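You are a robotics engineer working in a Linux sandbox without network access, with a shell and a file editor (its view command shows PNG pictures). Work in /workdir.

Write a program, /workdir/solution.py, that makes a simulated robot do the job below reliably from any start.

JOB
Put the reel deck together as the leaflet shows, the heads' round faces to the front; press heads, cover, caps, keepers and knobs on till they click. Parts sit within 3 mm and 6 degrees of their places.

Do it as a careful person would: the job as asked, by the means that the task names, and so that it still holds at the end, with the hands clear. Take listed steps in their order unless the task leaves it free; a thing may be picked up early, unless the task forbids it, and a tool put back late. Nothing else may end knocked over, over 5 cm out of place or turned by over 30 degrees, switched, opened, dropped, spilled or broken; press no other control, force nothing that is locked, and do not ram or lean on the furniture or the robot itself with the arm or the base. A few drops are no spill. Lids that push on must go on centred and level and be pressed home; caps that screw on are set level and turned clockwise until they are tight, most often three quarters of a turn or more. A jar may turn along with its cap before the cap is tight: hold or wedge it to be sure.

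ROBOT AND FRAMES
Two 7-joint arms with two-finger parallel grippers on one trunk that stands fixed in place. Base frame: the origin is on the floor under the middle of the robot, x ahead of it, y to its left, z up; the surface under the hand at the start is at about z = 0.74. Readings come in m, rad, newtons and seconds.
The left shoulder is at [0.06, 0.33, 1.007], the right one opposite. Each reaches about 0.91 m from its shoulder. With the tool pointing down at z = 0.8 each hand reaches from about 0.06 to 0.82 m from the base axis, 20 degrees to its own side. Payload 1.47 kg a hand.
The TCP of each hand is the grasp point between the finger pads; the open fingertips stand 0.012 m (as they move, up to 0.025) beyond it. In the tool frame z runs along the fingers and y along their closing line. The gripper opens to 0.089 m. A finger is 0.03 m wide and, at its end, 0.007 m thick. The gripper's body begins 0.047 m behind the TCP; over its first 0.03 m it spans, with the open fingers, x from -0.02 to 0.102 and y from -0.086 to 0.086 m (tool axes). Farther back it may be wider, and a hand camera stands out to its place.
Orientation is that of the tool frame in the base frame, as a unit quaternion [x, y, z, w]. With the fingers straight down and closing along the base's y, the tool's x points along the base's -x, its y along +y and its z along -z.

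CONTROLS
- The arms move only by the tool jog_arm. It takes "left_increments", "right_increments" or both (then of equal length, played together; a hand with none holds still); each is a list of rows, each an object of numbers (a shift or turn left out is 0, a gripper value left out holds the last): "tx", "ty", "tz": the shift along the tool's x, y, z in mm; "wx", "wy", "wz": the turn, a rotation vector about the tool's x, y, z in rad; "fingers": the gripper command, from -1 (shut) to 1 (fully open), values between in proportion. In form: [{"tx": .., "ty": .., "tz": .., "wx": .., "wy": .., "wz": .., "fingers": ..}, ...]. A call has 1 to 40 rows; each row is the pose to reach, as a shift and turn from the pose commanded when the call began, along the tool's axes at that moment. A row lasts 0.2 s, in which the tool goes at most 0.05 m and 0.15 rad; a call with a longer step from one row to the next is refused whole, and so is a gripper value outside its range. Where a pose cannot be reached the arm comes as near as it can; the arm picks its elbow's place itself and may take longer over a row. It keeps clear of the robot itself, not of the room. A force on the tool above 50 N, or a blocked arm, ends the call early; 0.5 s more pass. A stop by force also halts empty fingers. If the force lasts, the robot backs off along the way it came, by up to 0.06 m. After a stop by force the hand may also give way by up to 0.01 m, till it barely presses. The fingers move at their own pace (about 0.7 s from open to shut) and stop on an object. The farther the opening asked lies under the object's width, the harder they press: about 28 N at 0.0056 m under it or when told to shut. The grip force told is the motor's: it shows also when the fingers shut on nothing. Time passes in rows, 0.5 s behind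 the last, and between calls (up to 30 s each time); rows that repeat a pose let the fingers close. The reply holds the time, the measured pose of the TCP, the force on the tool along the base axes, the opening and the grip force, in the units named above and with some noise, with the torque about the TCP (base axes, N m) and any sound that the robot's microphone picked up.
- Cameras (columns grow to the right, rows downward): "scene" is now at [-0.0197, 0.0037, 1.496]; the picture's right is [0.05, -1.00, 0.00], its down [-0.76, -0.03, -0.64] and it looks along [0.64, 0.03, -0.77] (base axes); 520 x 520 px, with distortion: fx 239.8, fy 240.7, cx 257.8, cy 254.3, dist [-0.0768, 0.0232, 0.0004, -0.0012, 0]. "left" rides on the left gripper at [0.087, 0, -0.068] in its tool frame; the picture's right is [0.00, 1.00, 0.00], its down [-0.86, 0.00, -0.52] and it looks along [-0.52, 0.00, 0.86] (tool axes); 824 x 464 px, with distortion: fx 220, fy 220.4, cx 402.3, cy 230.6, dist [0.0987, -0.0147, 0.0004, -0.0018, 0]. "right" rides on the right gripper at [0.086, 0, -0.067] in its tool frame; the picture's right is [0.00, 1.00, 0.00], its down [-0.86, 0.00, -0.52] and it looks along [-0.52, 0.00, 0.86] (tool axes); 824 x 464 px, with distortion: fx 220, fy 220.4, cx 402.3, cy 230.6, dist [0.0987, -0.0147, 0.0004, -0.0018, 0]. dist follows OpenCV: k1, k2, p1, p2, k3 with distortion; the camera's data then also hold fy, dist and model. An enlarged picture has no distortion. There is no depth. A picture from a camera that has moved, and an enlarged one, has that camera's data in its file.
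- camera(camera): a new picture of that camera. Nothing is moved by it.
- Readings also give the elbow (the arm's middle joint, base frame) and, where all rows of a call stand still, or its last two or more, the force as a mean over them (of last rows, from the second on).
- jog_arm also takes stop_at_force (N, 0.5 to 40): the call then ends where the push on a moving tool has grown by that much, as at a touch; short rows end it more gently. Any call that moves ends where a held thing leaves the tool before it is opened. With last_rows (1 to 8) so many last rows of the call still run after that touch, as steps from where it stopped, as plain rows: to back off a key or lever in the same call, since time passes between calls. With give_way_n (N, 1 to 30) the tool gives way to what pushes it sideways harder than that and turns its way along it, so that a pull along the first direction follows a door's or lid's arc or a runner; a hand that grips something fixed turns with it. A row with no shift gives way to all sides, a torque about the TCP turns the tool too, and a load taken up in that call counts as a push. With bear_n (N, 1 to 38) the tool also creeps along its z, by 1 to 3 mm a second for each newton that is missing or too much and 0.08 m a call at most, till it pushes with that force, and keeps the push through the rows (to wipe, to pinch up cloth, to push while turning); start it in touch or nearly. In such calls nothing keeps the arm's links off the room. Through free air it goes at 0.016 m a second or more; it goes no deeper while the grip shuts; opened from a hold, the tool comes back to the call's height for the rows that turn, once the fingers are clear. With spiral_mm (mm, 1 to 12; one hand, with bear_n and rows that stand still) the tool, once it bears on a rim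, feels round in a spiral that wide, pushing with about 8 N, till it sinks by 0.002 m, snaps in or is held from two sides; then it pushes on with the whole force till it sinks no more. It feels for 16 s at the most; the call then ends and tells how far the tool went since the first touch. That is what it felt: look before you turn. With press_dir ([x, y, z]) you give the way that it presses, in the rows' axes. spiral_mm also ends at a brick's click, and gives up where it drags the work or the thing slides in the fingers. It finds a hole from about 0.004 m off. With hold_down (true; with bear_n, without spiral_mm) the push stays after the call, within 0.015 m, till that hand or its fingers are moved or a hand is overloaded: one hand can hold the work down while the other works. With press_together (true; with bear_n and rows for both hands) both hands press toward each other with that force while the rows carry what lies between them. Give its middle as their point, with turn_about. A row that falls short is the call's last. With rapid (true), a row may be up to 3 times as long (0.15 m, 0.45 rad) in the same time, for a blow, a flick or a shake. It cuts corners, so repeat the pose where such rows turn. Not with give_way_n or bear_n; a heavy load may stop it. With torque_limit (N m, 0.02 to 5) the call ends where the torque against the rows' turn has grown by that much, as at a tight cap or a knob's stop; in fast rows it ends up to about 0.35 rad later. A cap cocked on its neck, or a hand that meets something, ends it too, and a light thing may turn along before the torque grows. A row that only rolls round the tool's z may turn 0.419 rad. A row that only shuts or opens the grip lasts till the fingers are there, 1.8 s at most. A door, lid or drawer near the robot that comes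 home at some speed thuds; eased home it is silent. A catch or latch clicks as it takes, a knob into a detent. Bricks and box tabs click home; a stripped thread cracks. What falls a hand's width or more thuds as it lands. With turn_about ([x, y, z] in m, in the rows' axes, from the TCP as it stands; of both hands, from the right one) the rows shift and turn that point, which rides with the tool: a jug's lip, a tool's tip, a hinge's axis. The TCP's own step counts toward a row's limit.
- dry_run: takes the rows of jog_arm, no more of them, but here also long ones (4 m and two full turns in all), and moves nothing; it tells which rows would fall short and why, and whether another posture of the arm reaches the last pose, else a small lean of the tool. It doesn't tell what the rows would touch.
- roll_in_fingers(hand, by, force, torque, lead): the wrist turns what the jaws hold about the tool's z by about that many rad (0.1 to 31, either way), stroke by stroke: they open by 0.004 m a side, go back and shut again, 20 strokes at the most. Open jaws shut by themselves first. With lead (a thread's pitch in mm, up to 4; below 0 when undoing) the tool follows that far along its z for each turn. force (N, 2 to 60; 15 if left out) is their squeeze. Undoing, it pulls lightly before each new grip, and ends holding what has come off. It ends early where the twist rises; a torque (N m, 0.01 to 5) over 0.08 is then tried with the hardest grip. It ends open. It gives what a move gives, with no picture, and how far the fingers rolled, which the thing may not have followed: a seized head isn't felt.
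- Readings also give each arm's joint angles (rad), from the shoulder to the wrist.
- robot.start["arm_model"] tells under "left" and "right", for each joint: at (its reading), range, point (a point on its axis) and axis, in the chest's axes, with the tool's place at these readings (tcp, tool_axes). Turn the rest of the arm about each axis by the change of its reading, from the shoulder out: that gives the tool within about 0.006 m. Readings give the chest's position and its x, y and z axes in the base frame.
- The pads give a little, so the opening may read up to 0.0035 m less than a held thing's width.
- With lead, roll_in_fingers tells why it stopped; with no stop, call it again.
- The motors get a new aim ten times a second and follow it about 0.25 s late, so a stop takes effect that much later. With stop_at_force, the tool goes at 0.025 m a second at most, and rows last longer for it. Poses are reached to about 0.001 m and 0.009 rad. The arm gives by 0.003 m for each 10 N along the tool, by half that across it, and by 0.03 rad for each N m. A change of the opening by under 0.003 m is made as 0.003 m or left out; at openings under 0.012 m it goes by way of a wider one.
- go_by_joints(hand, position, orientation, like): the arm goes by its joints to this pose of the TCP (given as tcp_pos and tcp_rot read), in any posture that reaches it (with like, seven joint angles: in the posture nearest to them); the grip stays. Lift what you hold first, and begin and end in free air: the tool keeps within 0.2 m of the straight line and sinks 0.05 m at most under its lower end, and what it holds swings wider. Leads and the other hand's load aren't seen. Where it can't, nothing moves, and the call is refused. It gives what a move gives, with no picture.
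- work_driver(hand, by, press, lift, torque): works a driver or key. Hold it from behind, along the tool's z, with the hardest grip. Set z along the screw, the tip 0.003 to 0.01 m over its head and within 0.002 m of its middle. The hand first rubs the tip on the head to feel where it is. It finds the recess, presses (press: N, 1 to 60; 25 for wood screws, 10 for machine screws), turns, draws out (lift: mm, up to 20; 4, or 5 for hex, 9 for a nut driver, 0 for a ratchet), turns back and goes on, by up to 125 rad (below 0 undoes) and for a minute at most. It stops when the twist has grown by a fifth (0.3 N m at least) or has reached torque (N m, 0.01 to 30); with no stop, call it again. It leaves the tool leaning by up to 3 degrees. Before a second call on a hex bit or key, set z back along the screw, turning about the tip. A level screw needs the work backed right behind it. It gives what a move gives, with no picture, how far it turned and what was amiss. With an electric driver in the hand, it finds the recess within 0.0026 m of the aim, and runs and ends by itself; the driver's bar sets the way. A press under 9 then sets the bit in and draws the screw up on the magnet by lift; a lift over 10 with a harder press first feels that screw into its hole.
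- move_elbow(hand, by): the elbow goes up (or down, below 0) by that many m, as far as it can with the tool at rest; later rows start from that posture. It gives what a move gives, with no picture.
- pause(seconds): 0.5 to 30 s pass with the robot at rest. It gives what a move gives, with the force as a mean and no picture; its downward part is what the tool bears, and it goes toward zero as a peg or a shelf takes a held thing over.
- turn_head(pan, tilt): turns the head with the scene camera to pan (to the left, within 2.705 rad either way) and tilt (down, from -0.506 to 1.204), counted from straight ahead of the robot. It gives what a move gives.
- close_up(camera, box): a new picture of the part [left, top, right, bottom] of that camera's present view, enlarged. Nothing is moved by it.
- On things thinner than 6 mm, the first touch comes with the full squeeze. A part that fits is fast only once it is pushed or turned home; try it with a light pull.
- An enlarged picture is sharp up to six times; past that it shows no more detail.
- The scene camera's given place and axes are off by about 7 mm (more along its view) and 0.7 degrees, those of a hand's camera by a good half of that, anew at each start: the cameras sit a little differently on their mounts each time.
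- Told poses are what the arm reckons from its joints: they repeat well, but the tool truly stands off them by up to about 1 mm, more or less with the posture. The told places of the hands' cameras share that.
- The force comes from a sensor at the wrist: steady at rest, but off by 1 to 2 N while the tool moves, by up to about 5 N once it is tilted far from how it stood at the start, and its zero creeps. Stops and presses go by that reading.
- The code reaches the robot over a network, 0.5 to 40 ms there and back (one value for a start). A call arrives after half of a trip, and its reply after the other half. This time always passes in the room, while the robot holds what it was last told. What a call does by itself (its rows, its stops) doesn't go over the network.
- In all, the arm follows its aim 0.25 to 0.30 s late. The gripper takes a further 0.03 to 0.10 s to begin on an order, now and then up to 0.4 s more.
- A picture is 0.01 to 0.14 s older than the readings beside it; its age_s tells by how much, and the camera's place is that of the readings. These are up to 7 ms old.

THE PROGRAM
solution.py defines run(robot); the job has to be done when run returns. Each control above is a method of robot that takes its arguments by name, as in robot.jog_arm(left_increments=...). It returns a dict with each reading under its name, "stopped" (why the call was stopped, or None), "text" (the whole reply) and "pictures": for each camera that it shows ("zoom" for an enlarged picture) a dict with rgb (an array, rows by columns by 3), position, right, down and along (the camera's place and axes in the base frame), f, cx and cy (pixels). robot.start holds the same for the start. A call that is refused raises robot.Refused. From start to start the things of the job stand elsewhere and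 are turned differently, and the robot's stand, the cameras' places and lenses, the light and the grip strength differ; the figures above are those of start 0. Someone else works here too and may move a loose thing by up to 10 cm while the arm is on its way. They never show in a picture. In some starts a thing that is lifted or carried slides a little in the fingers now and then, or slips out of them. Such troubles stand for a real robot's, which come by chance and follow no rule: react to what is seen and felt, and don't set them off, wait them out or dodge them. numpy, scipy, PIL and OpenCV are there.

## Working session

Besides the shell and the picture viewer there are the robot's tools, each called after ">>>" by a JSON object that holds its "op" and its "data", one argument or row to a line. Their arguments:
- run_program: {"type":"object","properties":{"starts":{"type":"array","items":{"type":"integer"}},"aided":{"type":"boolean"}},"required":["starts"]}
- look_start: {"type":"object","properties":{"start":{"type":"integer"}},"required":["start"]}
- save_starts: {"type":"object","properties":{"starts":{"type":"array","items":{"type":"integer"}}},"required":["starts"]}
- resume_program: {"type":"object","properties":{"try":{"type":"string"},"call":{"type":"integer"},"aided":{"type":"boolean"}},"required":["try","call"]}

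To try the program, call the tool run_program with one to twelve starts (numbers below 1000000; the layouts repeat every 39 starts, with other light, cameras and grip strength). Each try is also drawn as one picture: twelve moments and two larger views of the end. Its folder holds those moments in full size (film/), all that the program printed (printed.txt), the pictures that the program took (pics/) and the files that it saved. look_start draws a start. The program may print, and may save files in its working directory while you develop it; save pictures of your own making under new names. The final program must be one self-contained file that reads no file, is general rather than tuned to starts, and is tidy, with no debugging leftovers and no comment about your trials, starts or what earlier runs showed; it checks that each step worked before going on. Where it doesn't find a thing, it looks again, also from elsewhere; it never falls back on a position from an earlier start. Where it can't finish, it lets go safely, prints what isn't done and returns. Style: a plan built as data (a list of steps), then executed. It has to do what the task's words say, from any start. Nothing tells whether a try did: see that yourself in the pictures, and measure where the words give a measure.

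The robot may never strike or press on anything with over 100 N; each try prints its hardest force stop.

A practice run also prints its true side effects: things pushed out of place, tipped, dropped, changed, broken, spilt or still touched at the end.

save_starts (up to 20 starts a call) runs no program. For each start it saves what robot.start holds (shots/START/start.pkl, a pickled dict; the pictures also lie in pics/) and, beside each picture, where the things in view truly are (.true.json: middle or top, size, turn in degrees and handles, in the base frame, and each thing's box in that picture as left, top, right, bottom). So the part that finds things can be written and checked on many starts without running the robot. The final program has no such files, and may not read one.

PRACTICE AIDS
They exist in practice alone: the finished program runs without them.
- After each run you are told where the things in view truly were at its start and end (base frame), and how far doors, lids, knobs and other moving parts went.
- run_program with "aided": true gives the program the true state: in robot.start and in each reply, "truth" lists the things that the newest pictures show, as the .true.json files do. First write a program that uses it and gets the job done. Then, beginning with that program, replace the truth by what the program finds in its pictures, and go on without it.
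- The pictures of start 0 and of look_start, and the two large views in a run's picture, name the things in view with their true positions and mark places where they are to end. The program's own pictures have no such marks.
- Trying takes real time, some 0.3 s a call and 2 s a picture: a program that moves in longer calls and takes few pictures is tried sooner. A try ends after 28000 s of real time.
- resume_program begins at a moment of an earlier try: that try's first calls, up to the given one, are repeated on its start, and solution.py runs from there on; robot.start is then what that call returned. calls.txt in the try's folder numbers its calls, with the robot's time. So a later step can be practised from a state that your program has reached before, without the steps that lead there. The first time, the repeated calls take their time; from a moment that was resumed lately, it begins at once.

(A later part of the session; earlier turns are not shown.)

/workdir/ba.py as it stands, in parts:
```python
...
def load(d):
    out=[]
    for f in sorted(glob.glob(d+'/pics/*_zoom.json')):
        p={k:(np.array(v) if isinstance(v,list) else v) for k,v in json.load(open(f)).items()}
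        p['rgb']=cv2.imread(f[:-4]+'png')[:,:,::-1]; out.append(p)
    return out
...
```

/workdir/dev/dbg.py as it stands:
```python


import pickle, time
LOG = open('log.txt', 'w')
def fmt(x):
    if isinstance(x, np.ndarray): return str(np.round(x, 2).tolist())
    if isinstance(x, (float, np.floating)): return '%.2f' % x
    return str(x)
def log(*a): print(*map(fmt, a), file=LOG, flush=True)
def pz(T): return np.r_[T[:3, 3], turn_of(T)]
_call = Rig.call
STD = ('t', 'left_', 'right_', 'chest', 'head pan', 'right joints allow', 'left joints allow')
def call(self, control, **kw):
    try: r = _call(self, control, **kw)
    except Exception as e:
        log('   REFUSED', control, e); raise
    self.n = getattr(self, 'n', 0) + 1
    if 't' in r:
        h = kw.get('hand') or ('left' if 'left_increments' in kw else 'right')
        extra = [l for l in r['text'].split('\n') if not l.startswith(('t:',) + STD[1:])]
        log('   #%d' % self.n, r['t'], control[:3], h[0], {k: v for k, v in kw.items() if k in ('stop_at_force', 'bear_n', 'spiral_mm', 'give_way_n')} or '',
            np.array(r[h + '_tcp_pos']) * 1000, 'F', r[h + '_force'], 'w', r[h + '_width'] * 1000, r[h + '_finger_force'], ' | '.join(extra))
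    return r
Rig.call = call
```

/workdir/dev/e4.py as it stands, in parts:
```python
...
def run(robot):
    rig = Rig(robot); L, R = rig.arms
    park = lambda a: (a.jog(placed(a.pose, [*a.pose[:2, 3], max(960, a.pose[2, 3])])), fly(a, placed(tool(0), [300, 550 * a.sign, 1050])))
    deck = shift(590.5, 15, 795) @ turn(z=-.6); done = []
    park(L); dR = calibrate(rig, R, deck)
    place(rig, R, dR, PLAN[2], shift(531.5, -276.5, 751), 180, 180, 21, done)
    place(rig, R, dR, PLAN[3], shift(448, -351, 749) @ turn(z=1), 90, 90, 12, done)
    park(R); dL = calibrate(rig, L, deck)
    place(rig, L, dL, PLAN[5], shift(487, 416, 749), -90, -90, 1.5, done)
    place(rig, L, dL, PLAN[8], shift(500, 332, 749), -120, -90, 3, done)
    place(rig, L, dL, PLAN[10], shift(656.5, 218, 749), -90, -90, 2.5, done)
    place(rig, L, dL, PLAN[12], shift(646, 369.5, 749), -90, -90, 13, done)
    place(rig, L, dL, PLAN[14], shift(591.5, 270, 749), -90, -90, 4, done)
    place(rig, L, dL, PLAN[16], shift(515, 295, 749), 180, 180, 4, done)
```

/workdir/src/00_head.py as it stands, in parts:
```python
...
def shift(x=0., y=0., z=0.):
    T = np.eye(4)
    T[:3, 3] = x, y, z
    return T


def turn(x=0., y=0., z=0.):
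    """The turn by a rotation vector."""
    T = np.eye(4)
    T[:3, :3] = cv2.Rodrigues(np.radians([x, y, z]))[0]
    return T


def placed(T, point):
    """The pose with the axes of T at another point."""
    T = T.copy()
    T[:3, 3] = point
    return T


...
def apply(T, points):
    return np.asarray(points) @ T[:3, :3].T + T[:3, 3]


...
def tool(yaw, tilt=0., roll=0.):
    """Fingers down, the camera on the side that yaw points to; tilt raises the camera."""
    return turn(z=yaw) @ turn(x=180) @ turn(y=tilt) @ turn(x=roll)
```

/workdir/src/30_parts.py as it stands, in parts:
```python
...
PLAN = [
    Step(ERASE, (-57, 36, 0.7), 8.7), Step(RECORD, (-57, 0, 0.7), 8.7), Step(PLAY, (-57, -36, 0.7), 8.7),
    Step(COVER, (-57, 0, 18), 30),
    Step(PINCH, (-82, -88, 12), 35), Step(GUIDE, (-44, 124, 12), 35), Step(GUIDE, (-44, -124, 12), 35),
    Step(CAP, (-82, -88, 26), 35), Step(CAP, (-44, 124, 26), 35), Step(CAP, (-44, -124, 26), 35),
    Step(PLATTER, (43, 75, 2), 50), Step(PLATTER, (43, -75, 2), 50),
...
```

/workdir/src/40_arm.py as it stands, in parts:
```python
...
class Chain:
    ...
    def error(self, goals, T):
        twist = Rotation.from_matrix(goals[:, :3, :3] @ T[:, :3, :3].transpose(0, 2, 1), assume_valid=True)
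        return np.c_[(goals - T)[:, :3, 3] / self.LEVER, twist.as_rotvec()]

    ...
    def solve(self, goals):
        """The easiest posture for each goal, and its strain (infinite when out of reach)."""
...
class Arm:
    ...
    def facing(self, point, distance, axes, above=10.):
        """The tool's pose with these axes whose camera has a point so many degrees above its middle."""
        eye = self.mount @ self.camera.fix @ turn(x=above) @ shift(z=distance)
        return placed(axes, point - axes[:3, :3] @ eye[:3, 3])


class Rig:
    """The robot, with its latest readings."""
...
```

```bash
cd /workdir; sed -i 's/, assume_valid=True)/)/' src/40_arm.py; cat > t4.py <<'E'
exec(open('off.py').read())
import time
st=pickle.load(open('shots/0/start.pkl','rb'))
class Rb: start=st
rig=Rig(Rb)
deck = shift(590.5, 15, 795) @ turn(z=-.6)
for arm in rig.arms:
    for yaw, tilt in [(-160, 5), (-90, 10), (-20, 25), (50, 40), (100, 10)]:
        T=arm.facing(apply(deck, [-15, 0, 0]), 250, tool(arm.sign * yaw, tilt))
        t=time.time(); q,c=arm.chain.solve(T); print(arm.side,yaw,tilt,T[:3,3],q[0],c,round(time.time()-t,3))
L,R=rig.arms
for arm,p,yaw in [(R,(531,-276,790),180),(R,(533,-21,830),180),(R,(448,-351,790),90),(R,(533,15,840),90),(L,(487,416,780),-90),(L,(546,139,840),-90),(L,(500,332,780),-120),(L,(656,218,780),-90),(L,(633,90,830),-90),(L,(646,369,780),-90),(L,(515,295,780),180),(L,(500,139,830),180),(L,(300,550,1050),0),(R,(300,-550,1050),0)]:
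    for z in (p[2],940):
        q,c=arm.chain.solve(placed(tool(yaw),(*p[:2],z))); print(arm.side,p,z,yaw,q[0],c)
E
python t4.py
```

```text
left -160 5 [586.2   19.32 960.59] [ 0.5   0.55  0.01  1.29  0.06  1.35 -2.3 ] [0.01] 0.014
left -90 10 [575.25  41.02 958.96] [ 0.45  0.35  0.01  1.63  0.17  1.09 -1.19] [0.03] 0.014
left -20 25 [512.06  37.98 946.68] [ 0.59  0.01 -0.    2.25 -0.23  0.47  0.43] [0.04] 0.014
left 50 40 [508.6  -64.96 924.06] [ 1.01  0.6  -0.06  1.43 -0.65  1.37  2.05] [0.13] 0.014
left 100 10 [580.24 -10.27 958.96] [ 0.63  0.68 -0.01  1.09 -0.11  1.5   2.38] [0.02] 0.014
right -160 5 [585.95  11.11 960.54] [ 0.55  0.62  0.01  1.19  0.07  1.39 -2.26] [0.01] 0.013
right -90 10 [575.27 -10.43 958.94] [ 0.49  0.4   0.01  1.56  0.17  1.1  -1.14] [0.03] 0.014
right -20 25 [512.33  -7.6  946.73] [ 0.64  0.07  0.    2.18 -0.26  0.49  0.5 ] [0.04] 0.013
right 50 40 [508.74  95.07 924.18] [ 1.04  0.7  -0.06  1.27 -0.63  1.43  2.03] [0.13] 0.014
right 100 10 [580.17  40.32 958.94] [ 0.67  0.79 -0.01  0.9  -0.11  1.58  2.41] [0.32] 0.014
right (531, -276, 790) 790 180 [-0.04  0.3   0.15  2.22 -0.08  0.62 -2.97] [inf]
right (531, -276, 790) 940 180 [ 0.09  0.04  0.02  2.07 -0.    1.03 -3.02] [inf]
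right (533, -21, 830) 830 180 [ 0.58  0.47 -0.    1.82 -0.    0.85 -2.56] [0.]
right (533, -21, 830) 940 180 [ 0.58  0.34  0.    1.68 -0.    1.12 -2.56] [0.]
right (448, -351, 790) 790 90 [-0.05  0.08  0.    2.54 -0.    0.52 -1.62] [0.]
right (448, -351, 790) 940 90 [-0.05 -0.24  0.    2.37 -0.    1.01 -1.62] [0.]
right (533, 15, 840) 840 90 [ 0.63  0.52  0.    1.71 -0.    0.91 -0.94] [0.]
right (533, 15, 840) 940 90 [ 0.63  0.41  0.    1.58 -0.    1.15 -0.94] [0.]
left (487, 416, 780) 780 -90 [-0.2   0.23  0.    2.38  0.    0.54 -1.77] [0.]
left (487, 416, 780) 940 -90 [-0.2  -0.08  0.    2.21  0.    1.01 -1.77] [0.]
left (546, 139, 840) 840 -90 [ 0.37  0.33  0.    2.    0.    0.81 -1.2 ] [0.]
left (546, 139, 840) 940 -90 [ 0.37  0.2   0.    1.88  0.    1.07 -1.2 ] [0.]
left (500, 332, 780) 780 -120 [-0.    0.24  0.    2.36  0.    0.55 -2.1 ] [0.]
left (500, 332, 780) 940 -120 [-0.   -0.07  0.    2.2   0.    1.01 -2.1 ] [0.]
left (656, 218, 780) 780 -90 [ 0.19  0.68  0.    1.63  0.    0.83 -1.38] [0.]
left (656, 218, 780) 940 -90 [ 0.19  0.49  0.    1.46  0.    1.19 -1.38] [0.]
left (633, 90, 830) 830 -90 [ 0.4   0.65  0.    1.52  0.    0.96 -1.17] [0.]
left (633, 90, 830) 940 -90 [ 0.4   0.54  0.    1.37  0.    1.22 -1.17] [0.]
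left (646, 369, 780) 780 -90 [-0.07  0.63  0.    1.73  0.    0.79 -1.64] [0.]
left (646, 369, 780) 940 -90 [-0.07  0.42  0.    1.57  0.    1.16 -1.64] [0.]
left (515, 295, 780) 780 180 [-0.1   0.28  0.17  2.3  -0.09  0.57 -3.  ] [inf]
left (515, 295, 780) 940 180 [ 0.09 -0.02 -0.01  2.14 -0.    1.02 -3.02] [inf]
left (500, 139, 830) 830 180 [ 0.41  0.23  0.    2.18  0.    0.73 -2.73] [0.51]
left (500, 139, 830) 940 180 [ 0.41  0.06  0.    2.05  0.    1.03 -2.73] [0.51]
left (300, 550, 1050) 1050 0 [-0.74 -0.53 -0.    2.29  0.    1.38 -0.74] [0.]
left (300, 550, 1050) 940 0 [-0.74 -0.47 -0.    2.57  0.    1.04 -0.74] [0.]
right (300, -550, 1050) 1050 0 [-0.74 -0.52  0.    2.29  0.    1.38 -0.74] [0.]
right (300, -550, 1050) 940 0 [-0.74 -0.47  0.    2.57 -0.    1.04 -0.74] [0.]
```

View /workdir/start0/pics/000_scene.png

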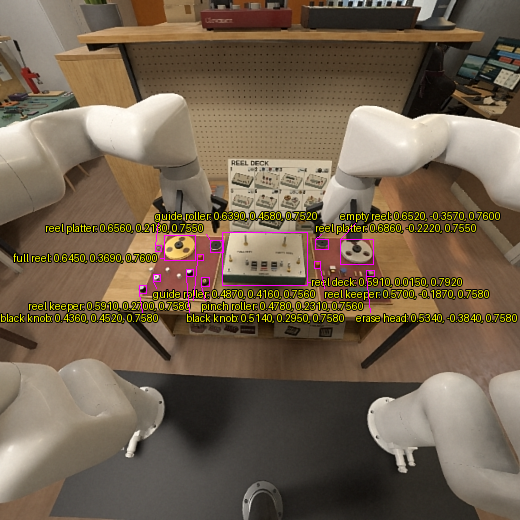

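```bash
cd /workdir; sed -i 's/shift(531.5, -276.5, 751), 180, 180, 21/shift(531.5, -276.5, 751), 0, 0, 21/; s/shift(515, 295, 749), 180, 180, 4/shift(515, 295, 749), -100, -120, 4/' dev/e4.py; cat src/[0-9]*.py dev/dbg.py dev/e4.py > solution.py; python - <<'E'
import json
for t in json.load(open('/workdir/shots/0/pics/000_scene.true.json')) if True else []: print(t)
E
```

```text
time_s
things
```

>>> {"op": "run_program", "data": {
  "starts": [0],
  "aided": true
}}

```text
start 0: the program ran to its end; ended at 230 s after 174 calls; force stops 0; side effects: none; picture: runs/009_start0/film.png
truly, at the start (base frame, m): reel deck middle [0.591, 0.015, 0.792], turned -90.0 degrees; reel platter middle [0.656, 0.218, 0.755], turned -180.0 degrees; full reel middle [0.645, 0.369, 0.76], turned -92.0 degrees; guide roller middle [0.487, 0.416, 0.756], turned -67.0 degrees; reel platter middle [0.686, -0.222, 0.755], turned -90.0 degrees; empty reel middle [0.652, -0.357, 0.76], turned -90.0 degrees; guide roller middle [0.639, 0.458, 0.752], turned 14.0 degrees; pinch roller middle [0.478, 0.231, 0.756], turned -172.0 degrees; reel keeper middle [0.591, 0.27, 0.758], turned -86.0 degrees; black knob middle [0.514, 0.295, 0.758], turned 144.0 degrees; reel keeper middle [0.57, -0.187, 0.758], turned 86.0 degrees; black knob middle [0.436, 0.452, 0.758], turned -9.0 degrees; roller cap middle [0.499, 0.332, 0.755], turned -12.0 degrees; roller cap middle [0.526, 0.383, 0.755], turned -85.0 degrees; roller cap middle [0.524, 0.449, 0.755], turned -3.0 degrees; erase head middle [0.534, -0.384, 0.758], turned -173.0 degrees
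truly, at the end (base frame, m): reel deck middle [0.591, 0.015, 0.792], turned -90.0 degrees; reel platter middle [0.634, 0.09, 0.803], turned -180.0 degrees; full reel middle [0.634, 0.09, 0.82], turned -97.0 degrees; guide roller middle [0.547, 0.14, 0.814], turned -67.0 degrees; reel platter middle [0.686, -0.222, 0.755], turned -90.0 degrees; empty reel middle [0.652, -0.357, 0.76], turned -90.0 degrees; guide roller middle [0.639, 0.458, 0.752], turned 14.0 degrees; pinch roller middle [0.478, 0.231, 0.756], turned -172.0 degrees; reel keeper middle [0.634, 0.09, 0.843], turned -84.0 degrees; black knob middle [0.502, 0.14, 0.807], turned 127.0 degrees; reel keeper middle [0.57, -0.187, 0.758], turned 86.0 degrees; black knob middle [0.436, 0.452, 0.758], turned -9.0 degrees; roller cap middle [0.547, 0.14, 0.828], turned 22.0 degrees; roller cap middle [0.526, 0.383, 0.755], turned -85.0 degrees; roller cap middle [0.524, 0.449, 0.755], turned -3.0 degrees; erase head middle [0.532, -0.384, 0.758], turned -173.0 degrees
```

```bash
cd /workdir; cat runs/009_start0/log.txt | cut -c1-330
```

```text
   #1 0.80 jog l  [425.4, 184.0, 1081.9] F [0.0, 0.0, -0.1] w 88.70 0.10 
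   #2 3.70 go_ l  [299.9, 550.2, 1050.3] F [0.2, 0.2, -0.3] w 88.70 0.10 
   #3 5.70 go_ r  [585.7, 11.6, 960.6] F [-0.2, 0.2, -0.4] w 88.70 0.10 
   #5 7.70 go_ r  [575.1, -10.3, 959.6] F [-0.2, 0.1, 0.2] w 88.70 0.00 
   #7 10.30 go_ r  [512.7, -7.5, 946.2] F [-0.4, -0.1, 0.1] w 88.70 0.00 
   #9 12.80 go_ r  [509.2, 95.0, 924.9] F [0.2, -0.1, 0.2] w 88.70 0.10 
   #11 14.20 go_ r  [580.1, 40.5, 959.0] F [0.1, 0.1, 0.1] w 88.70 0.10 
cal [-0.88, 2.97, -9.13, 0.26, -0.24, -0.47, -0.18, 0.81, 0.04, -0.08, -0.04, 0.77] 0.38
===== play head
   #13 16.00 jog r  [579.7, 40.2, 939.6] F [0.0, -0.3, -0.1] w 27.50 0.10 
   #14 19.30 go_ r  [531.4, -277.1, 940.6] F [-0.2, 0.1, 0.0] w 27.50 0.10 
   #15 20.70 jog r  [531.6, -275.6, 831.6] F [-0.3, 0.0, 0.0] w 27.50 0.10 
seen [531.35, -277.67, 750.98, 0.01, -0.0, 0.93] 0.66
   #17 22.10 jog r  [531.1, -277.5, 796.9] F [-0.1, -0.1, 0.3] w 27.50 0.20 
off [-0.24, 0.18, -0.07]
   #18 23.00 jog r  [531.0, -277.5, 796.9] F [-0.2, -0.1, 0.3] w 20.00 27.20 
   #19 24.40 jog r  [530.8, -278.3, 940.5] F [-0.1, 0.2, -0.4] w 20.00 28.20 
   #20 26.50 go_ r  [533.2, -21.5, 939.6] F [-0.2, -0.2, -0.4] w 20.00 28.10 
   #21 28.60 jog r  [533.5, -18.2, 856.2] F [-0.1, -0.1, -0.2] w 20.00 28.20 
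in hand free [0.87, 0.54, 0.45, 1.05, -0.79, 1.02] 0.54
in hand [1.16, 1.15, -0.0] [0.01, -0.52, 0.08] 0.50
deck [-1.2, -0.02, -0.02] [0.04, 0.01, 0.14] 0.58
   #23 29.60 jog r  [531.2, -19.3, 851.6] F [-0.1, -0.1, -0.2] w 20.00 28.00 
off [0.1, -0.29, -0.05]
   #24 30.90 jog r {'stop_at_force': 6} [532.0, -18.9, 848.5] F [0.3, -0.2, 0.5] w 20.00 28.30 stopped in row 4 (right hand): the force on the tool changed by as much as was asked; the commanded pose now lies on the row's line, as far along as the tool got
foot [1.19, 0.15, 6.86]
   #25 48.10 jog r {'bear_n': 10, 'spiral_mm': 2} [532.1, -18.6, 845.9] F [0.2, -6.3, 9.4] w 20.00 28.20 the right tool went since the first touch: [0.0002, 0.0001, -0.0026]
foot [1.34, 0.14, 4.27]
   #26 49.40 jog r {'stop_at_force': 6} [532.1, -18.7, 845.8] F [0.1, -0.2, 0.7] w 20.00 27.60 stopped in row 3 (right hand): the force on the tool changed by as much as was asked; the commanded pose now lies on the row's line, as far along as the tool got
foot [1.39, 0.27, 4.16]
   #27 50.90 jog r {'bear_n': 10} [532.3, -18.6, 845.8] F [-4.5, -3.2, 10.1] w 20.00 27.60 
foot [1.59, 0.27, 4.16]
   #28 52.50 jog r {'bear_n': 15} [533.5, -18.9, 842.2] F [-3.9, -3.5, 11.7] w 20.00 27.60 heard: snap
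foot [2.88, 0.06, 0.56]
   #29 54.00 jog r {'bear_n': 20} [533.8, -19.0, 841.8] F [-7.5, -6.3, 19.4] w 20.00 27.90 
foot [3.36, -0.04, 0.17]
   #30 55.60 jog r {'bear_n': 28} [534.4, -18.7, 840.4] F [-9.9, -8.1, 26.9] w 20.00 27.70 
foot [4.15, 0.26, -1.22]
   #32 57.40 jog r  [534.2, -17.1, 840.9] F [1.1, 3.3, -0.9] w 24.80 0.00 
   #33 58.30 jog r  [533.4, -19.0, 858.8] F [-0.2, 0.2, 0.0] w 25.20 0.10 
ends [-0.0, 0.02, -0.03] 0.42
===== head cover
   #35 60.30 jog r  [532.8, -18.4, 939.0] F [-0.3, 0.2, 0.0] w 39.20 0.10 
   #36 63.50 go_ r  [447.7, -351.0, 939.0] F [-0.3, 0.3, 0.1] w 39.20 0.10 
   #37 64.90 jog r  [447.6, -351.2, 821.5] F [0.0, -0.1, 0.1] w 39.20 0.20 
seen [448.77, -351.51, 749.01, -0.0, 0.0, 1.67] 0.44
   #39 66.30 jog r  [448.8, -351.7, 785.1] F [-0.2, 0.4, 0.1] w 39.20 0.10 
off [0.03, -0.19, -0.52]
   #40 67.20 jog r  [448.8, -351.7, 785.2] F [-0.1, 0.2, 0.7] w 32.00 28.40 
   #41 68.70 jog r  [448.3, -351.5, 940.1] F [-0.3, 0.1, -0.6] w 32.00 28.20 
   #42 71.20 go_ r  [534.1, 14.4, 940.2] F [-0.1, 0.1, -0.2] w 32.00 28.10 
   #43 73.10 jog r  [532.7, 16.9, 867.8] F [0.3, -0.2, -0.2] w 32.00 27.90 
in hand free [0.11, 0.96, 2.19, 0.22, -0.3, -0.1] 0.63
in hand [0.47, 0.54, -0.0] [-0.11, -0.0, 0.2] 0.31
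deck [0.11, 0.23, -0.07] [0.02, -0.01, 0.08] 0.47
   #45 74.20 jog r  [533.2, 14.7, 863.5] F [0.5, -0.1, 0.7] w 32.00 27.50 
off [0.35, -0.51, 0.4]
   #46 75.90 jog r {'stop_at_force': 6} [533.1, 15.2, 853.8] F [0.3, -0.4, 0.7] w 32.00 27.90 stopped in row 6 (right hand): the force on the tool changed by as much as was asked; the commanded pose now lies on the row's line, as far along as the tool got
foot [0.3, 0.07, 4.7]
   #47 77.50 jog r {'bear_n': 10} [533.3, 15.2, 853.7] F [-1.4, -2.5, 9.0] w 32.00 27.60 
foot [0.6, 0.07, 4.6]
   #48 79.00 jog r {'bear_n': 15} [533.4, 15.2, 853.6] F [-3.7, -4.3, 14.2] w 32.00 27.80 
foot [0.71, 0.06, 4.5]
   #49 80.50 jog r {'bear_n': 20} [533.5, 15.2, 853.6] F [-6.6, -6.6, 20.4] w 32.00 28.10 
foot [0.81, 0.06, 4.5]
   #50 82.10 jog r {'bear_n': 28} [533.5, 14.8, 852.5] F [-11.0, -9.5, 27.9] w 32.00 28.00 heard: snap
foot [0.8, -0.34, 3.4]
   #52 83.90 jog r  [533.4, 14.8, 852.4] F [0.2, 0.6, 0.0] w 36.70 0.00 
   #53 84.90 jog r  [532.6, 15.0, 870.3] F [0.5, 0.4, 0.2] w 36.70 0.10 
ends [0.04, -0.02, 1.38] 0.80
   #55 86.00 jog r  [533.2, 14.7, 959.8] F [-0.2, 0.0, -0.3] w 36.70 0.00 
   #56 88.50 go_ r  [299.7, -550.1, 1050.2] F [0.3, 0.2, 0.1] w 36.70 0.00 
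   #57 91.00 go_ l  [585.8, 18.5, 960.6] F [0.1, -0.1, -0.2] w 88.70 0.20 
   #59 93.00 go_ l  [575.6, 41.2, 959.0] F [0.3, -0.1, -0.1] w 88.70 0.00 
   #61 95.60 go_ l  [511.5, 38.0, 946.8] F [0.2, -0.2, -0.6] w 88.70 0.00 
   #63 98.20 go_ l  [508.0, -65.7, 923.8] F [-0.2, -0.5, -0.9] w 88.70 0.00 
   #65 99.60 go_ l  [580.1, -10.7, 958.1] F [-0.1, -0.4, -0.2] w 88.70 0.00 
cal [-0.46, 3.9, -2.96, 0.19, 0.43, -0.05, 0.11, 0.12, -0.5, 0.02, 0.07, -0.22] 0.25
===== guide roller
   #67 101.30 jog l  [580.3, -10.5, 940.7] F [0.0, -0.3, -0.3] w 29.50 0.00 
   #68 106.70 go_ l  [487.3, 416.3, 940.3] F [0.2, 0.0, -0.2] w 29.50 0.00 
   #69 108.30 jog l  [486.9, 415.8, 810.3] F [0.1, 0.1, -0.2] w 29.50 0.00 
seen [487.18, 415.86, 748.97, -0.0, 0.01, 0.0] 0.63
   #71 109.60 jog l  [487.6, 415.4, 775.3] F [0.2, 0.1, 0.0] w 29.50 0.10 
off [0.41, -0.46, -0.13]
   #72 110.60 jog l  [487.6, 415.4, 775.3] F [0.0, 0.1, 0.0] w 20.30 28.10 
   #73 112.10 jog l  [487.3, 415.4, 940.1] F [0.4, 0.2, -0.8] w 20.30 27.20 
   #74 114.30 go_ l  [548.9, 141.3, 939.7] F [-0.1, 0.0, -0.3] w 20.30 28.00 
   #75 116.30 jog l  [548.9, 137.5, 861.9] F [0.1, 0.1, -0.6] w 20.30 27.80 
in hand free [0.47, -0.97, 0.73, -254.1, 254.84, -1.38] 0.47
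in hand [1.05, -0.91, 0.02] [0.05, 0.01, -0.0] 0.44
deck [-0.47, -0.2, -0.25] [-0.02, -0.02, 0.09] 0.60
   #77 117.30 jog l  [547.9, 139.8, 858.3] F [0.0, -0.2, -0.1] w 20.30 28.40 
off [0.41, -0.35, 0.61]
   #78 119.90 jog l {'stop_at_force': 6} [547.7, 139.8, 833.4] F [-1.5, -2.0, 4.9] w 20.30 28.00 
foot [0.25, -0.4, 0.71]
   #80 121.60 jog l  [547.8, 139.8, 833.4] F [-0.1, -0.3, 0.0] w 25.60 0.00 
   #81 122.50 jog l  [547.5, 139.8, 866.3] F [0.1, 0.3, -0.4] w 25.60 0.00 
ends [-0.08, 0.04, 0.38] 0.48
===== roller cap
   #83 123.50 jog l  [546.4, 140.4, 939.0] F [-0.1, 0.0, -0.2] w 22.90 0.00 
   #84 125.30 go_ l  [499.9, 332.0, 940.4] F [0.1, 0.1, -0.2] w 22.90 0.10 
   #85 126.80 jog l  [500.1, 331.9, 811.3] F [0.0, 0.1, 0.0] w 22.90 0.00 
seen [500.18, 332.24, 749.01, -0.02, 0.01, 0.64] 0.67
   #87 128.20 jog l  [499.8, 331.8, 777.5] F [0.5, 0.2, -0.2] w 22.90 0.10 
off [-0.39, -0.45, 0.51]
   #88 129.20 jog l  [499.9, 331.8, 777.6] F [0.0, 0.1, -0.1] w 14.80 27.30 
   #89 130.70 jog l  [499.1, 331.0, 939.6] F [0.3, -0.1, -0.2] w 14.80 27.90 
   #90 132.60 go_ l  [548.6, 138.8, 940.2] F [0.0, 0.1, -0.2] w 14.80 28.00 
   #91 133.80 jog l  [548.2, 139.7, 863.9] F [0.0, -0.1, -0.2] w 14.80 28.40 
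in hand free [-0.05, -0.45, 0.24, 178.37, -312.36, 0.98] 0.37
in hand [0.14, -0.49, 0.0] [-0.1, 0.01, 0.0] 0.38
deck [-0.55, -0.13, -0.03] [-0.0, -0.01, 0.12] 0.62
   #93 134.80 jog l  [547.9, 138.9, 860.6] F [0.0, -0.1, -0.2] w 14.80 27.60 
off [0.49, -0.24, 0.44]
   #94 136.60 jog l {'stop_at_force': 6} [547.5, 138.5, 851.1] F [-0.3, 0.0, 0.8] w 14.80 28.00 stopped in row 5 (left hand): the force on the tool changed by as much as was asked; the commanded pose now lies on the row's line, as far along as the tool got
foot [0.06, -0.71, 1.94]
   #95 138.20 jog l {'bear_n': 10} [547.8, 138.8, 850.1] F [-3.1, 2.0, 9.5] w 14.80 28.40 heard: snap
foot [0.43, -0.32, 0.94]
   #96 139.70 jog l {'bear_n': 15} [547.9, 138.8, 849.9] F [-4.7, 2.2, 13.6] w 14.80 27.70 
foot [0.57, -0.36, 0.74]
   #97 141.30 jog l {'bear_n': 20} [547.9, 138.6, 849.7] F [-7.9, 3.8, 19.2] w 14.80 27.70 
foot [0.62, -0.52, 0.54]
   #98 142.80 jog l {'bear_n': 28} [547.7, 138.2, 846.9] F [-11.9, 4.3, 27.8] w 14.80 27.90 
foot [0.43, -1.0, -2.26]
   #100 144.60 jog l  [547.6, 138.3, 846.7] F [-0.1, 0.0, -0.2] w 19.30 0.00 
   #101 145.60 jog l  [547.2, 139.1, 865.7] F [-0.1, 0.1, -0.1] w 19.30 0.00 
ends [-0.03, 0.0, 0.85] 0.51
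===== reel platter
   #103 146.60 jog l  [546.8, 139.3, 939.5] F [-0.1, 0.2, -0.5] w 59.20 0.00 
   #104 147.80 go_ l  [657.0, 217.8, 939.9] F [0.0, 0.2, 0.0] w 59.20 0.00 
   #105 149.40 jog l  [656.5, 218.4, 809.0] F [0.1, 0.1, -0.1] w 59.20 0.00 
seen [657.08, 218.18, 748.99, -0.01, -0.02, -0.06] 0.71
   #107 150.70 jog l  [656.7, 218.5, 774.1] F [0.1, 0.0, -0.1] w 59.20 0.00 
off [-0.37, 0.32, 0.34]
   #108 152.20 jog l  [656.8, 218.5, 774.3] F [0.1, 0.0, -0.1] w 52.00 27.80 
   #109 153.80 jog l  [656.1, 218.5, 938.7] F [0.0, 0.1, -1.2] w 52.00 27.50 
   #110 154.90 go_ l  [634.2, 88.5, 940.3] F [0.1, 0.0, -0.8] w 52.00 26.90 
   #111 156.10 jog l  [634.3, 91.0, 875.9] F [-0.1, 0.1, -0.7] w 52.00 27.70 
in hand free [0.17, -0.15, 1.24, -0.13, 0.12, -0.23] 0.55
in hand [0.71, -0.14, 0.03] [0.32, 0.02, -0.06] 0.39
deck [-0.49, 0.93, -0.27] [-0.01, -0.0, 0.13] 0.54
   #113 157.10 jog l  [634.4, 92.1, 871.3] F [0.0, 0.0, -0.7] w 52.00 28.10 
off [0.53, 0.52, -0.24]
   #114 161.20 jog l {'stop_at_force': 6} [634.3, 90.6, 822.3] F [-1.4, 0.0, 4.2] w 52.00 27.70 
foot [0.49, -0.96, 0.76]
   #116 163.00 jog l  [634.3, 90.6, 822.3] F [-0.2, 0.3, -0.1] w 57.20 0.10 
   #117 164.10 jog l  [633.1, 90.9, 855.1] F [0.1, 0.1, -0.1] w 57.20 0.00 
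ends [-0.17, 0.04, -0.74] 0.60
===== full reel
   #119 165.30 jog l  [633.4, 91.7, 939.0] F [0.0, 0.1, -0.4] w 41.90 0.10 
   #120 166.60 go_ l  [645.9, 369.5, 940.7] F [-0.1, 0.1, 0.1] w 41.90 0.10 
   #121 167.90 jog l  [645.9, 369.6, 820.1] F [-0.3, 0.2, -0.3] w 41.90 0.00 
seen [646.21, 369.63, 748.95, -0.0, 0.01, 0.06] 0.32
   #123 169.30 jog l  [646.4, 369.6, 787.0] F [-0.1, 0.2, 0.0] w 41.90 0.10 
off [0.19, -0.03, 0.65]
   #124 170.20 jog l  [646.4, 370.1, 787.0] F [0.0, 0.1, 0.7] w 34.00 28.00 
   #125 171.70 jog l  [646.4, 369.2, 940.3] F [-0.1, 0.1, -1.4] w 33.70 28.50 
   #126 173.00 go_ l  [635.0, 89.9, 940.1] F [0.0, 0.4, -1.7] w 33.70 28.00 
   #127 174.20 jog l  [635.0, 90.4, 888.5] F [0.2, 0.1, -1.7] w 33.70 28.40 
in hand free [-0.56, -0.45, 2.25, -0.11, 0.11, -0.05] 0.38
in hand [0.3, -0.13, 0.0] [0.25, 0.22, 0.0] 0.16
deck [-0.34, 0.38, 0.02] [-0.0, -0.0, 0.02] 0.41
   #129 175.20 jog l  [634.5, 91.0, 884.4] F [-0.1, 0.0, -1.7] w 33.70 28.30 
off [0.13, 0.22, -0.14]
   #130 178.90 jog l {'stop_at_force': 6} [635.0, 90.2, 848.1] F [-0.1, 0.0, 0.1] w 33.70 27.60 stopped in row 14 (left hand): the force on the tool changed by as much as was asked; the commanded pose now lies on the row's line, as far along as the tool got
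foot [0.63, -0.38, 1.55]
   #132 179.90 jog l  [633.8, 90.1, 848.2] F [-0.1, 0.1, -0.4] w 38.00 0.10 
   #133 181.00 jog l  [634.6, 90.2, 883.2] F [-0.1, 0.1, -0.4] w 38.00 0.00 
ends [0.01, 0.07, -0.03] 0.41
===== reel keeper
   #135 182.00 jog l  [633.9, 90.3, 938.6] F [-0.1, 0.3, -0.5] w 30.10 0.00 
   #136 184.10 go_ l  [592.1, 268.9, 939.7] F [-0.2, 0.1, -0.2] w 30.10 0.10 
   #137 186.40 jog l  [591.0, 270.1, 813.7] F [-0.1, 0.2, -0.2] w 30.10 0.10 
seen [591.61, 269.94, 748.98, 0.03, -0.01, 0.15] 0.63
   #139 187.80 jog l  [591.6, 270.6, 777.8] F [-0.1, 0.1, -0.2] w 30.10 0.10 
off [-0.0, 0.68, -0.14]
   #140 188.80 jog l  [591.6, 270.6, 777.8] F [0.1, 0.2, -0.2] w 19.60 27.80 
   #141 190.30 jog l  [591.8, 270.5, 939.4] F [0.0, 0.1, -0.4] w 19.60 28.40 
   #142 192.40 go_ l  [634.5, 90.9, 940.1] F [-0.1, 0.1, -0.4] w 19.60 27.80 
   #143 194.30 jog l  [635.4, 89.5, 880.0] F [0.0, 0.1, -0.4] w 22.00 28.60 
in hand free [0.51, -0.47, 0.82, -0.0, -0.05, -0.72] 0.74
in hand [1.19, -0.27, 0.01] [-0.14, 0.13, 0.0] 0.65
deck [-0.53, 0.17, 0.02] [0.0, -0.0, 0.13] 0.61
   #145 195.30 jog l  [633.9, 91.1, 875.3] F [-0.2, 0.2, -0.2] w 22.00 27.20 
off [-0.01, -0.33, -0.03]
   #146 197.40 jog l {'stop_at_force': 6} [634.4, 91.2, 863.3] F [-0.2, 0.2, 0.8] w 22.00 28.30 stopped in row 6 (left hand): the force on the tool changed by as much as was asked; the commanded pose now lies on the row's line, as far along as the tool got
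foot [0.44, -0.34, 2.97]
   #147 198.90 jog l {'bear_n': 10} [634.7, 90.8, 863.1] F [-3.4, 1.1, 10.8] w 22.00 27.90 
foot [0.95, -0.77, 2.78]
   #148 200.50 jog l {'bear_n': 15} [634.7, 90.7, 862.9] F [-5.9, 2.5, 15.2] w 22.00 27.70 
foot [0.95, -0.87, 2.58]
   #149 202.00 jog l {'bear_n': 20} [634.3, 90.9, 861.8] F [-8.1, 3.4, 20.0] w 22.00 27.60 heard: snap
foot [0.55, -0.68, 1.48]
   #150 203.60 jog l {'bear_n': 28} [634.3, 90.4, 857.8] F [-10.6, 4.2, 25.6] w 22.00 28.40 
foot [0.52, -1.22, -2.52]
   #152 205.40 jog l  [634.2, 90.4, 857.7] F [-0.1, 0.6, 0.0] w 26.80 0.10 
   #153 206.30 jog l  [633.3, 91.2, 875.0] F [-0.3, 0.6, -0.1] w 26.80 0.00 
ends [0.04, 0.05, 1.22] 0.78
===== black knob
   #155 207.30 jog l  [633.5, 91.2, 939.4] F [-0.4, 0.3, -0.6] w 30.80 0.10 
   #156 209.70 go_ l  [515.5, 295.2, 939.7] F [-0.2, 0.4, -0.2] w 30.80 0.00 
   #157 212.10 jog l  [514.4, 295.0, 813.5] F [-0.1, 0.3, -0.1] w 30.80 0.10 
seen [514.98, 294.7, 749.0, 0.01, 0.01, -0.25] 0.69
   #159 213.40 jog l  [514.7, 295.2, 777.2] F [0.0, 0.4, 0.0] w 30.80 0.00 
off [-0.28, 0.5, -0.74]
   #160 214.40 jog l  [514.8, 295.2, 778.3] F [0.0, 0.4, 0.0] w 22.90 28.10 
   #161 215.90 jog l  [514.8, 294.6, 938.9] F [-0.2, 0.4, -0.3] w 22.90 27.80 
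   #162 217.20 go_ l  [503.6, 140.5, 940.2] F [-0.3, 0.6, -0.2] w 22.90 27.60 
   #163 218.60 jog l  [504.0, 141.3, 844.8] F [-0.4, 0.2, 0.0] w 22.90 27.80 
in hand free [0.37, -0.13, -0.26, 0.09, -0.12, 0.27] 0.63
in hand [0.11, -0.1, -0.02] [-0.02, -0.17, -0.01] 0.62
deck [-0.55, -0.25, -0.14] [-0.01, -0.0, 0.07] 0.33
   #165 219.60 jog l  [502.6, 141.4, 841.4] F [-0.2, 0.6, -0.1] w 22.90 27.80 
off [-0.36, 0.59, 0.61]
   #166 221.60 jog l {'stop_at_force': 6} [503.1, 140.0, 828.3] F [-0.5, 0.0, 0.8] w 22.90 27.50 stopped in row 6 (left hand): the force on the tool changed by as much as was asked; the commanded pose now lies on the row's line, as far along as the tool got
foot [0.12, -0.65, 1.5]
   #167 223.10 jog l {'bear_n': 10} [503.2, 139.9, 828.1] F [-4.8, 0.5, 10.1] w 22.90 28.10 
foot [0.25, -0.8, 1.3]
   #168 224.70 jog l {'bear_n': 15} [503.3, 139.7, 828.1] F [-6.5, 1.4, 14.1] w 22.90 27.90 
foot [0.37, -0.92, 1.3]
   #169 226.20 jog l {'bear_n': 20} [503.0, 139.8, 827.0] F [-9.2, 2.7, 19.8] w 22.90 28.00 heard: snap
foot [0.07, -0.82, 0.2]
   #170 227.80 jog l {'bear_n': 28} [503.3, 140.2, 821.4] F [-10.3, 3.6, 22.2] w 22.90 27.70 
foot [0.45, -0.44, -5.4]
   #172 229.20 jog l  [504.6, 140.3, 821.5] F [-0.1, 0.3, 0.2] w 28.10 0.10 
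   #173 230.10 jog l  [502.7, 140.7, 844.9] F [0.0, 0.2, -0.1] w 28.10 0.00 
ends [0.02, -0.04, 0.17] 0.69
```

View /workdir/runs/009_start0/film.png

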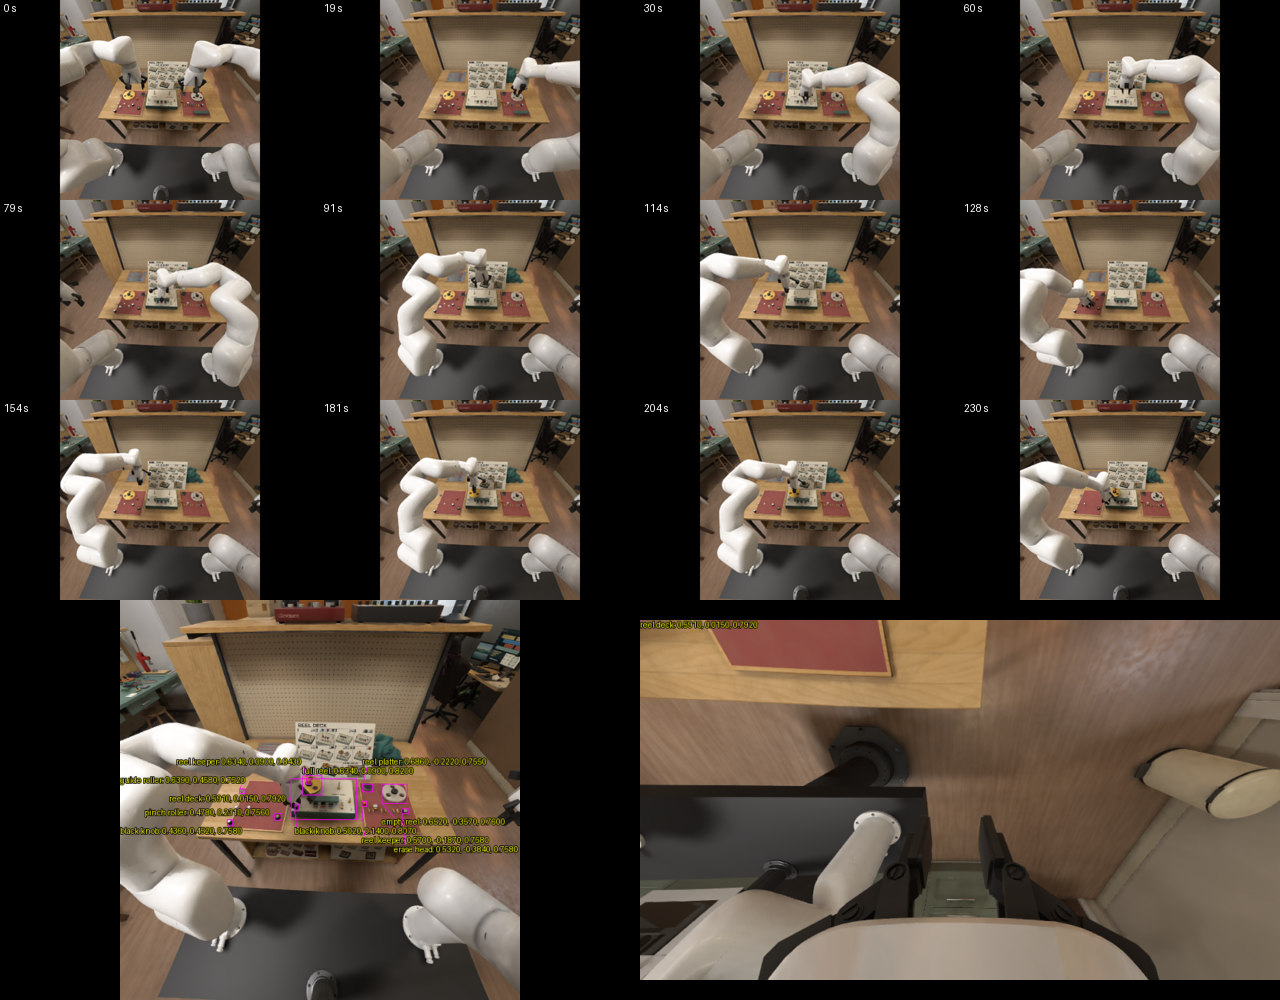

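```bash
cd /workdir
ls runs/009_start0 runs/009_start0/pics | head -30; sed -n 18,26p runs/009_start0/calls.txt | cut -c1-400; ls runs/004_start1/pics; cat mont.py; python - <<'E'
import cv2,numpy as np
ims=[cv2.imread(f'/workdir/runs/004_start{s}/pics/00{k}_zoom.png') for s in (1,2,3) for k in (1,2)]
print([i.shape for i in ims])
cv2.imwrite('/workdir/v/a.png',np.vstack([np.hstack(ims[0::2]),np.hstack(ims[1::2])]))
E
```

```text
runs/009_start0:
calls.txt
film
film.png
log.txt
pics
printed.txt
solution.py

runs/009_start0/pics:
000_left.json
000_left.png
000_right.json
000_right.png
000_scene.json
000_scene.png
005_zoom.json
005_zoom.png
007_zoom.json
007_zoom.png
009_zoom.json
009_zoom.png
012_zoom.json
012_zoom.png
014_zoom.json
014_zoom.png
019_zoom.json
019_zoom.png
026_zoom.json
026_zoom.png
18 23.0 s jog_arm
19 24.4 s jog_arm
20 26.5 s go_by_joints
21 28.6 s jog_arm
22 28.6 s close_up
23 29.6 s jog_arm
24 30.9 s jog_arm
25 48.1 s jog_arm
26 49.4 s jog_arm
000_left.json
000_left.png
000_right.json
000_right.png
000_scene.json
000_scene.png
001_zoom.json
001_zoom.png
002_zoom.json
002_zoom.png
import sys
from PIL import Image
out=sys.argv[1]; cols=int(sys.argv[2]); fs=sys.argv[3:]
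ims=[Image.open(f).convert('RGB') for f in fs]
w=max(i.width for i in ims); h=max(i.height for i in ims)
rows=(len(ims)+cols-1)//cols
M=Image.new('RGB',(w*cols,h*rows))
for k,i in enumerate(ims): M.paste(i,((k%cols)*w,(k//cols)*h))
M.save(out)
[(520, 520, 3), (520, 520, 3), (520, 520, 3), (520, 520, 3), (520, 520, 3), (520, 520, 3)]
```

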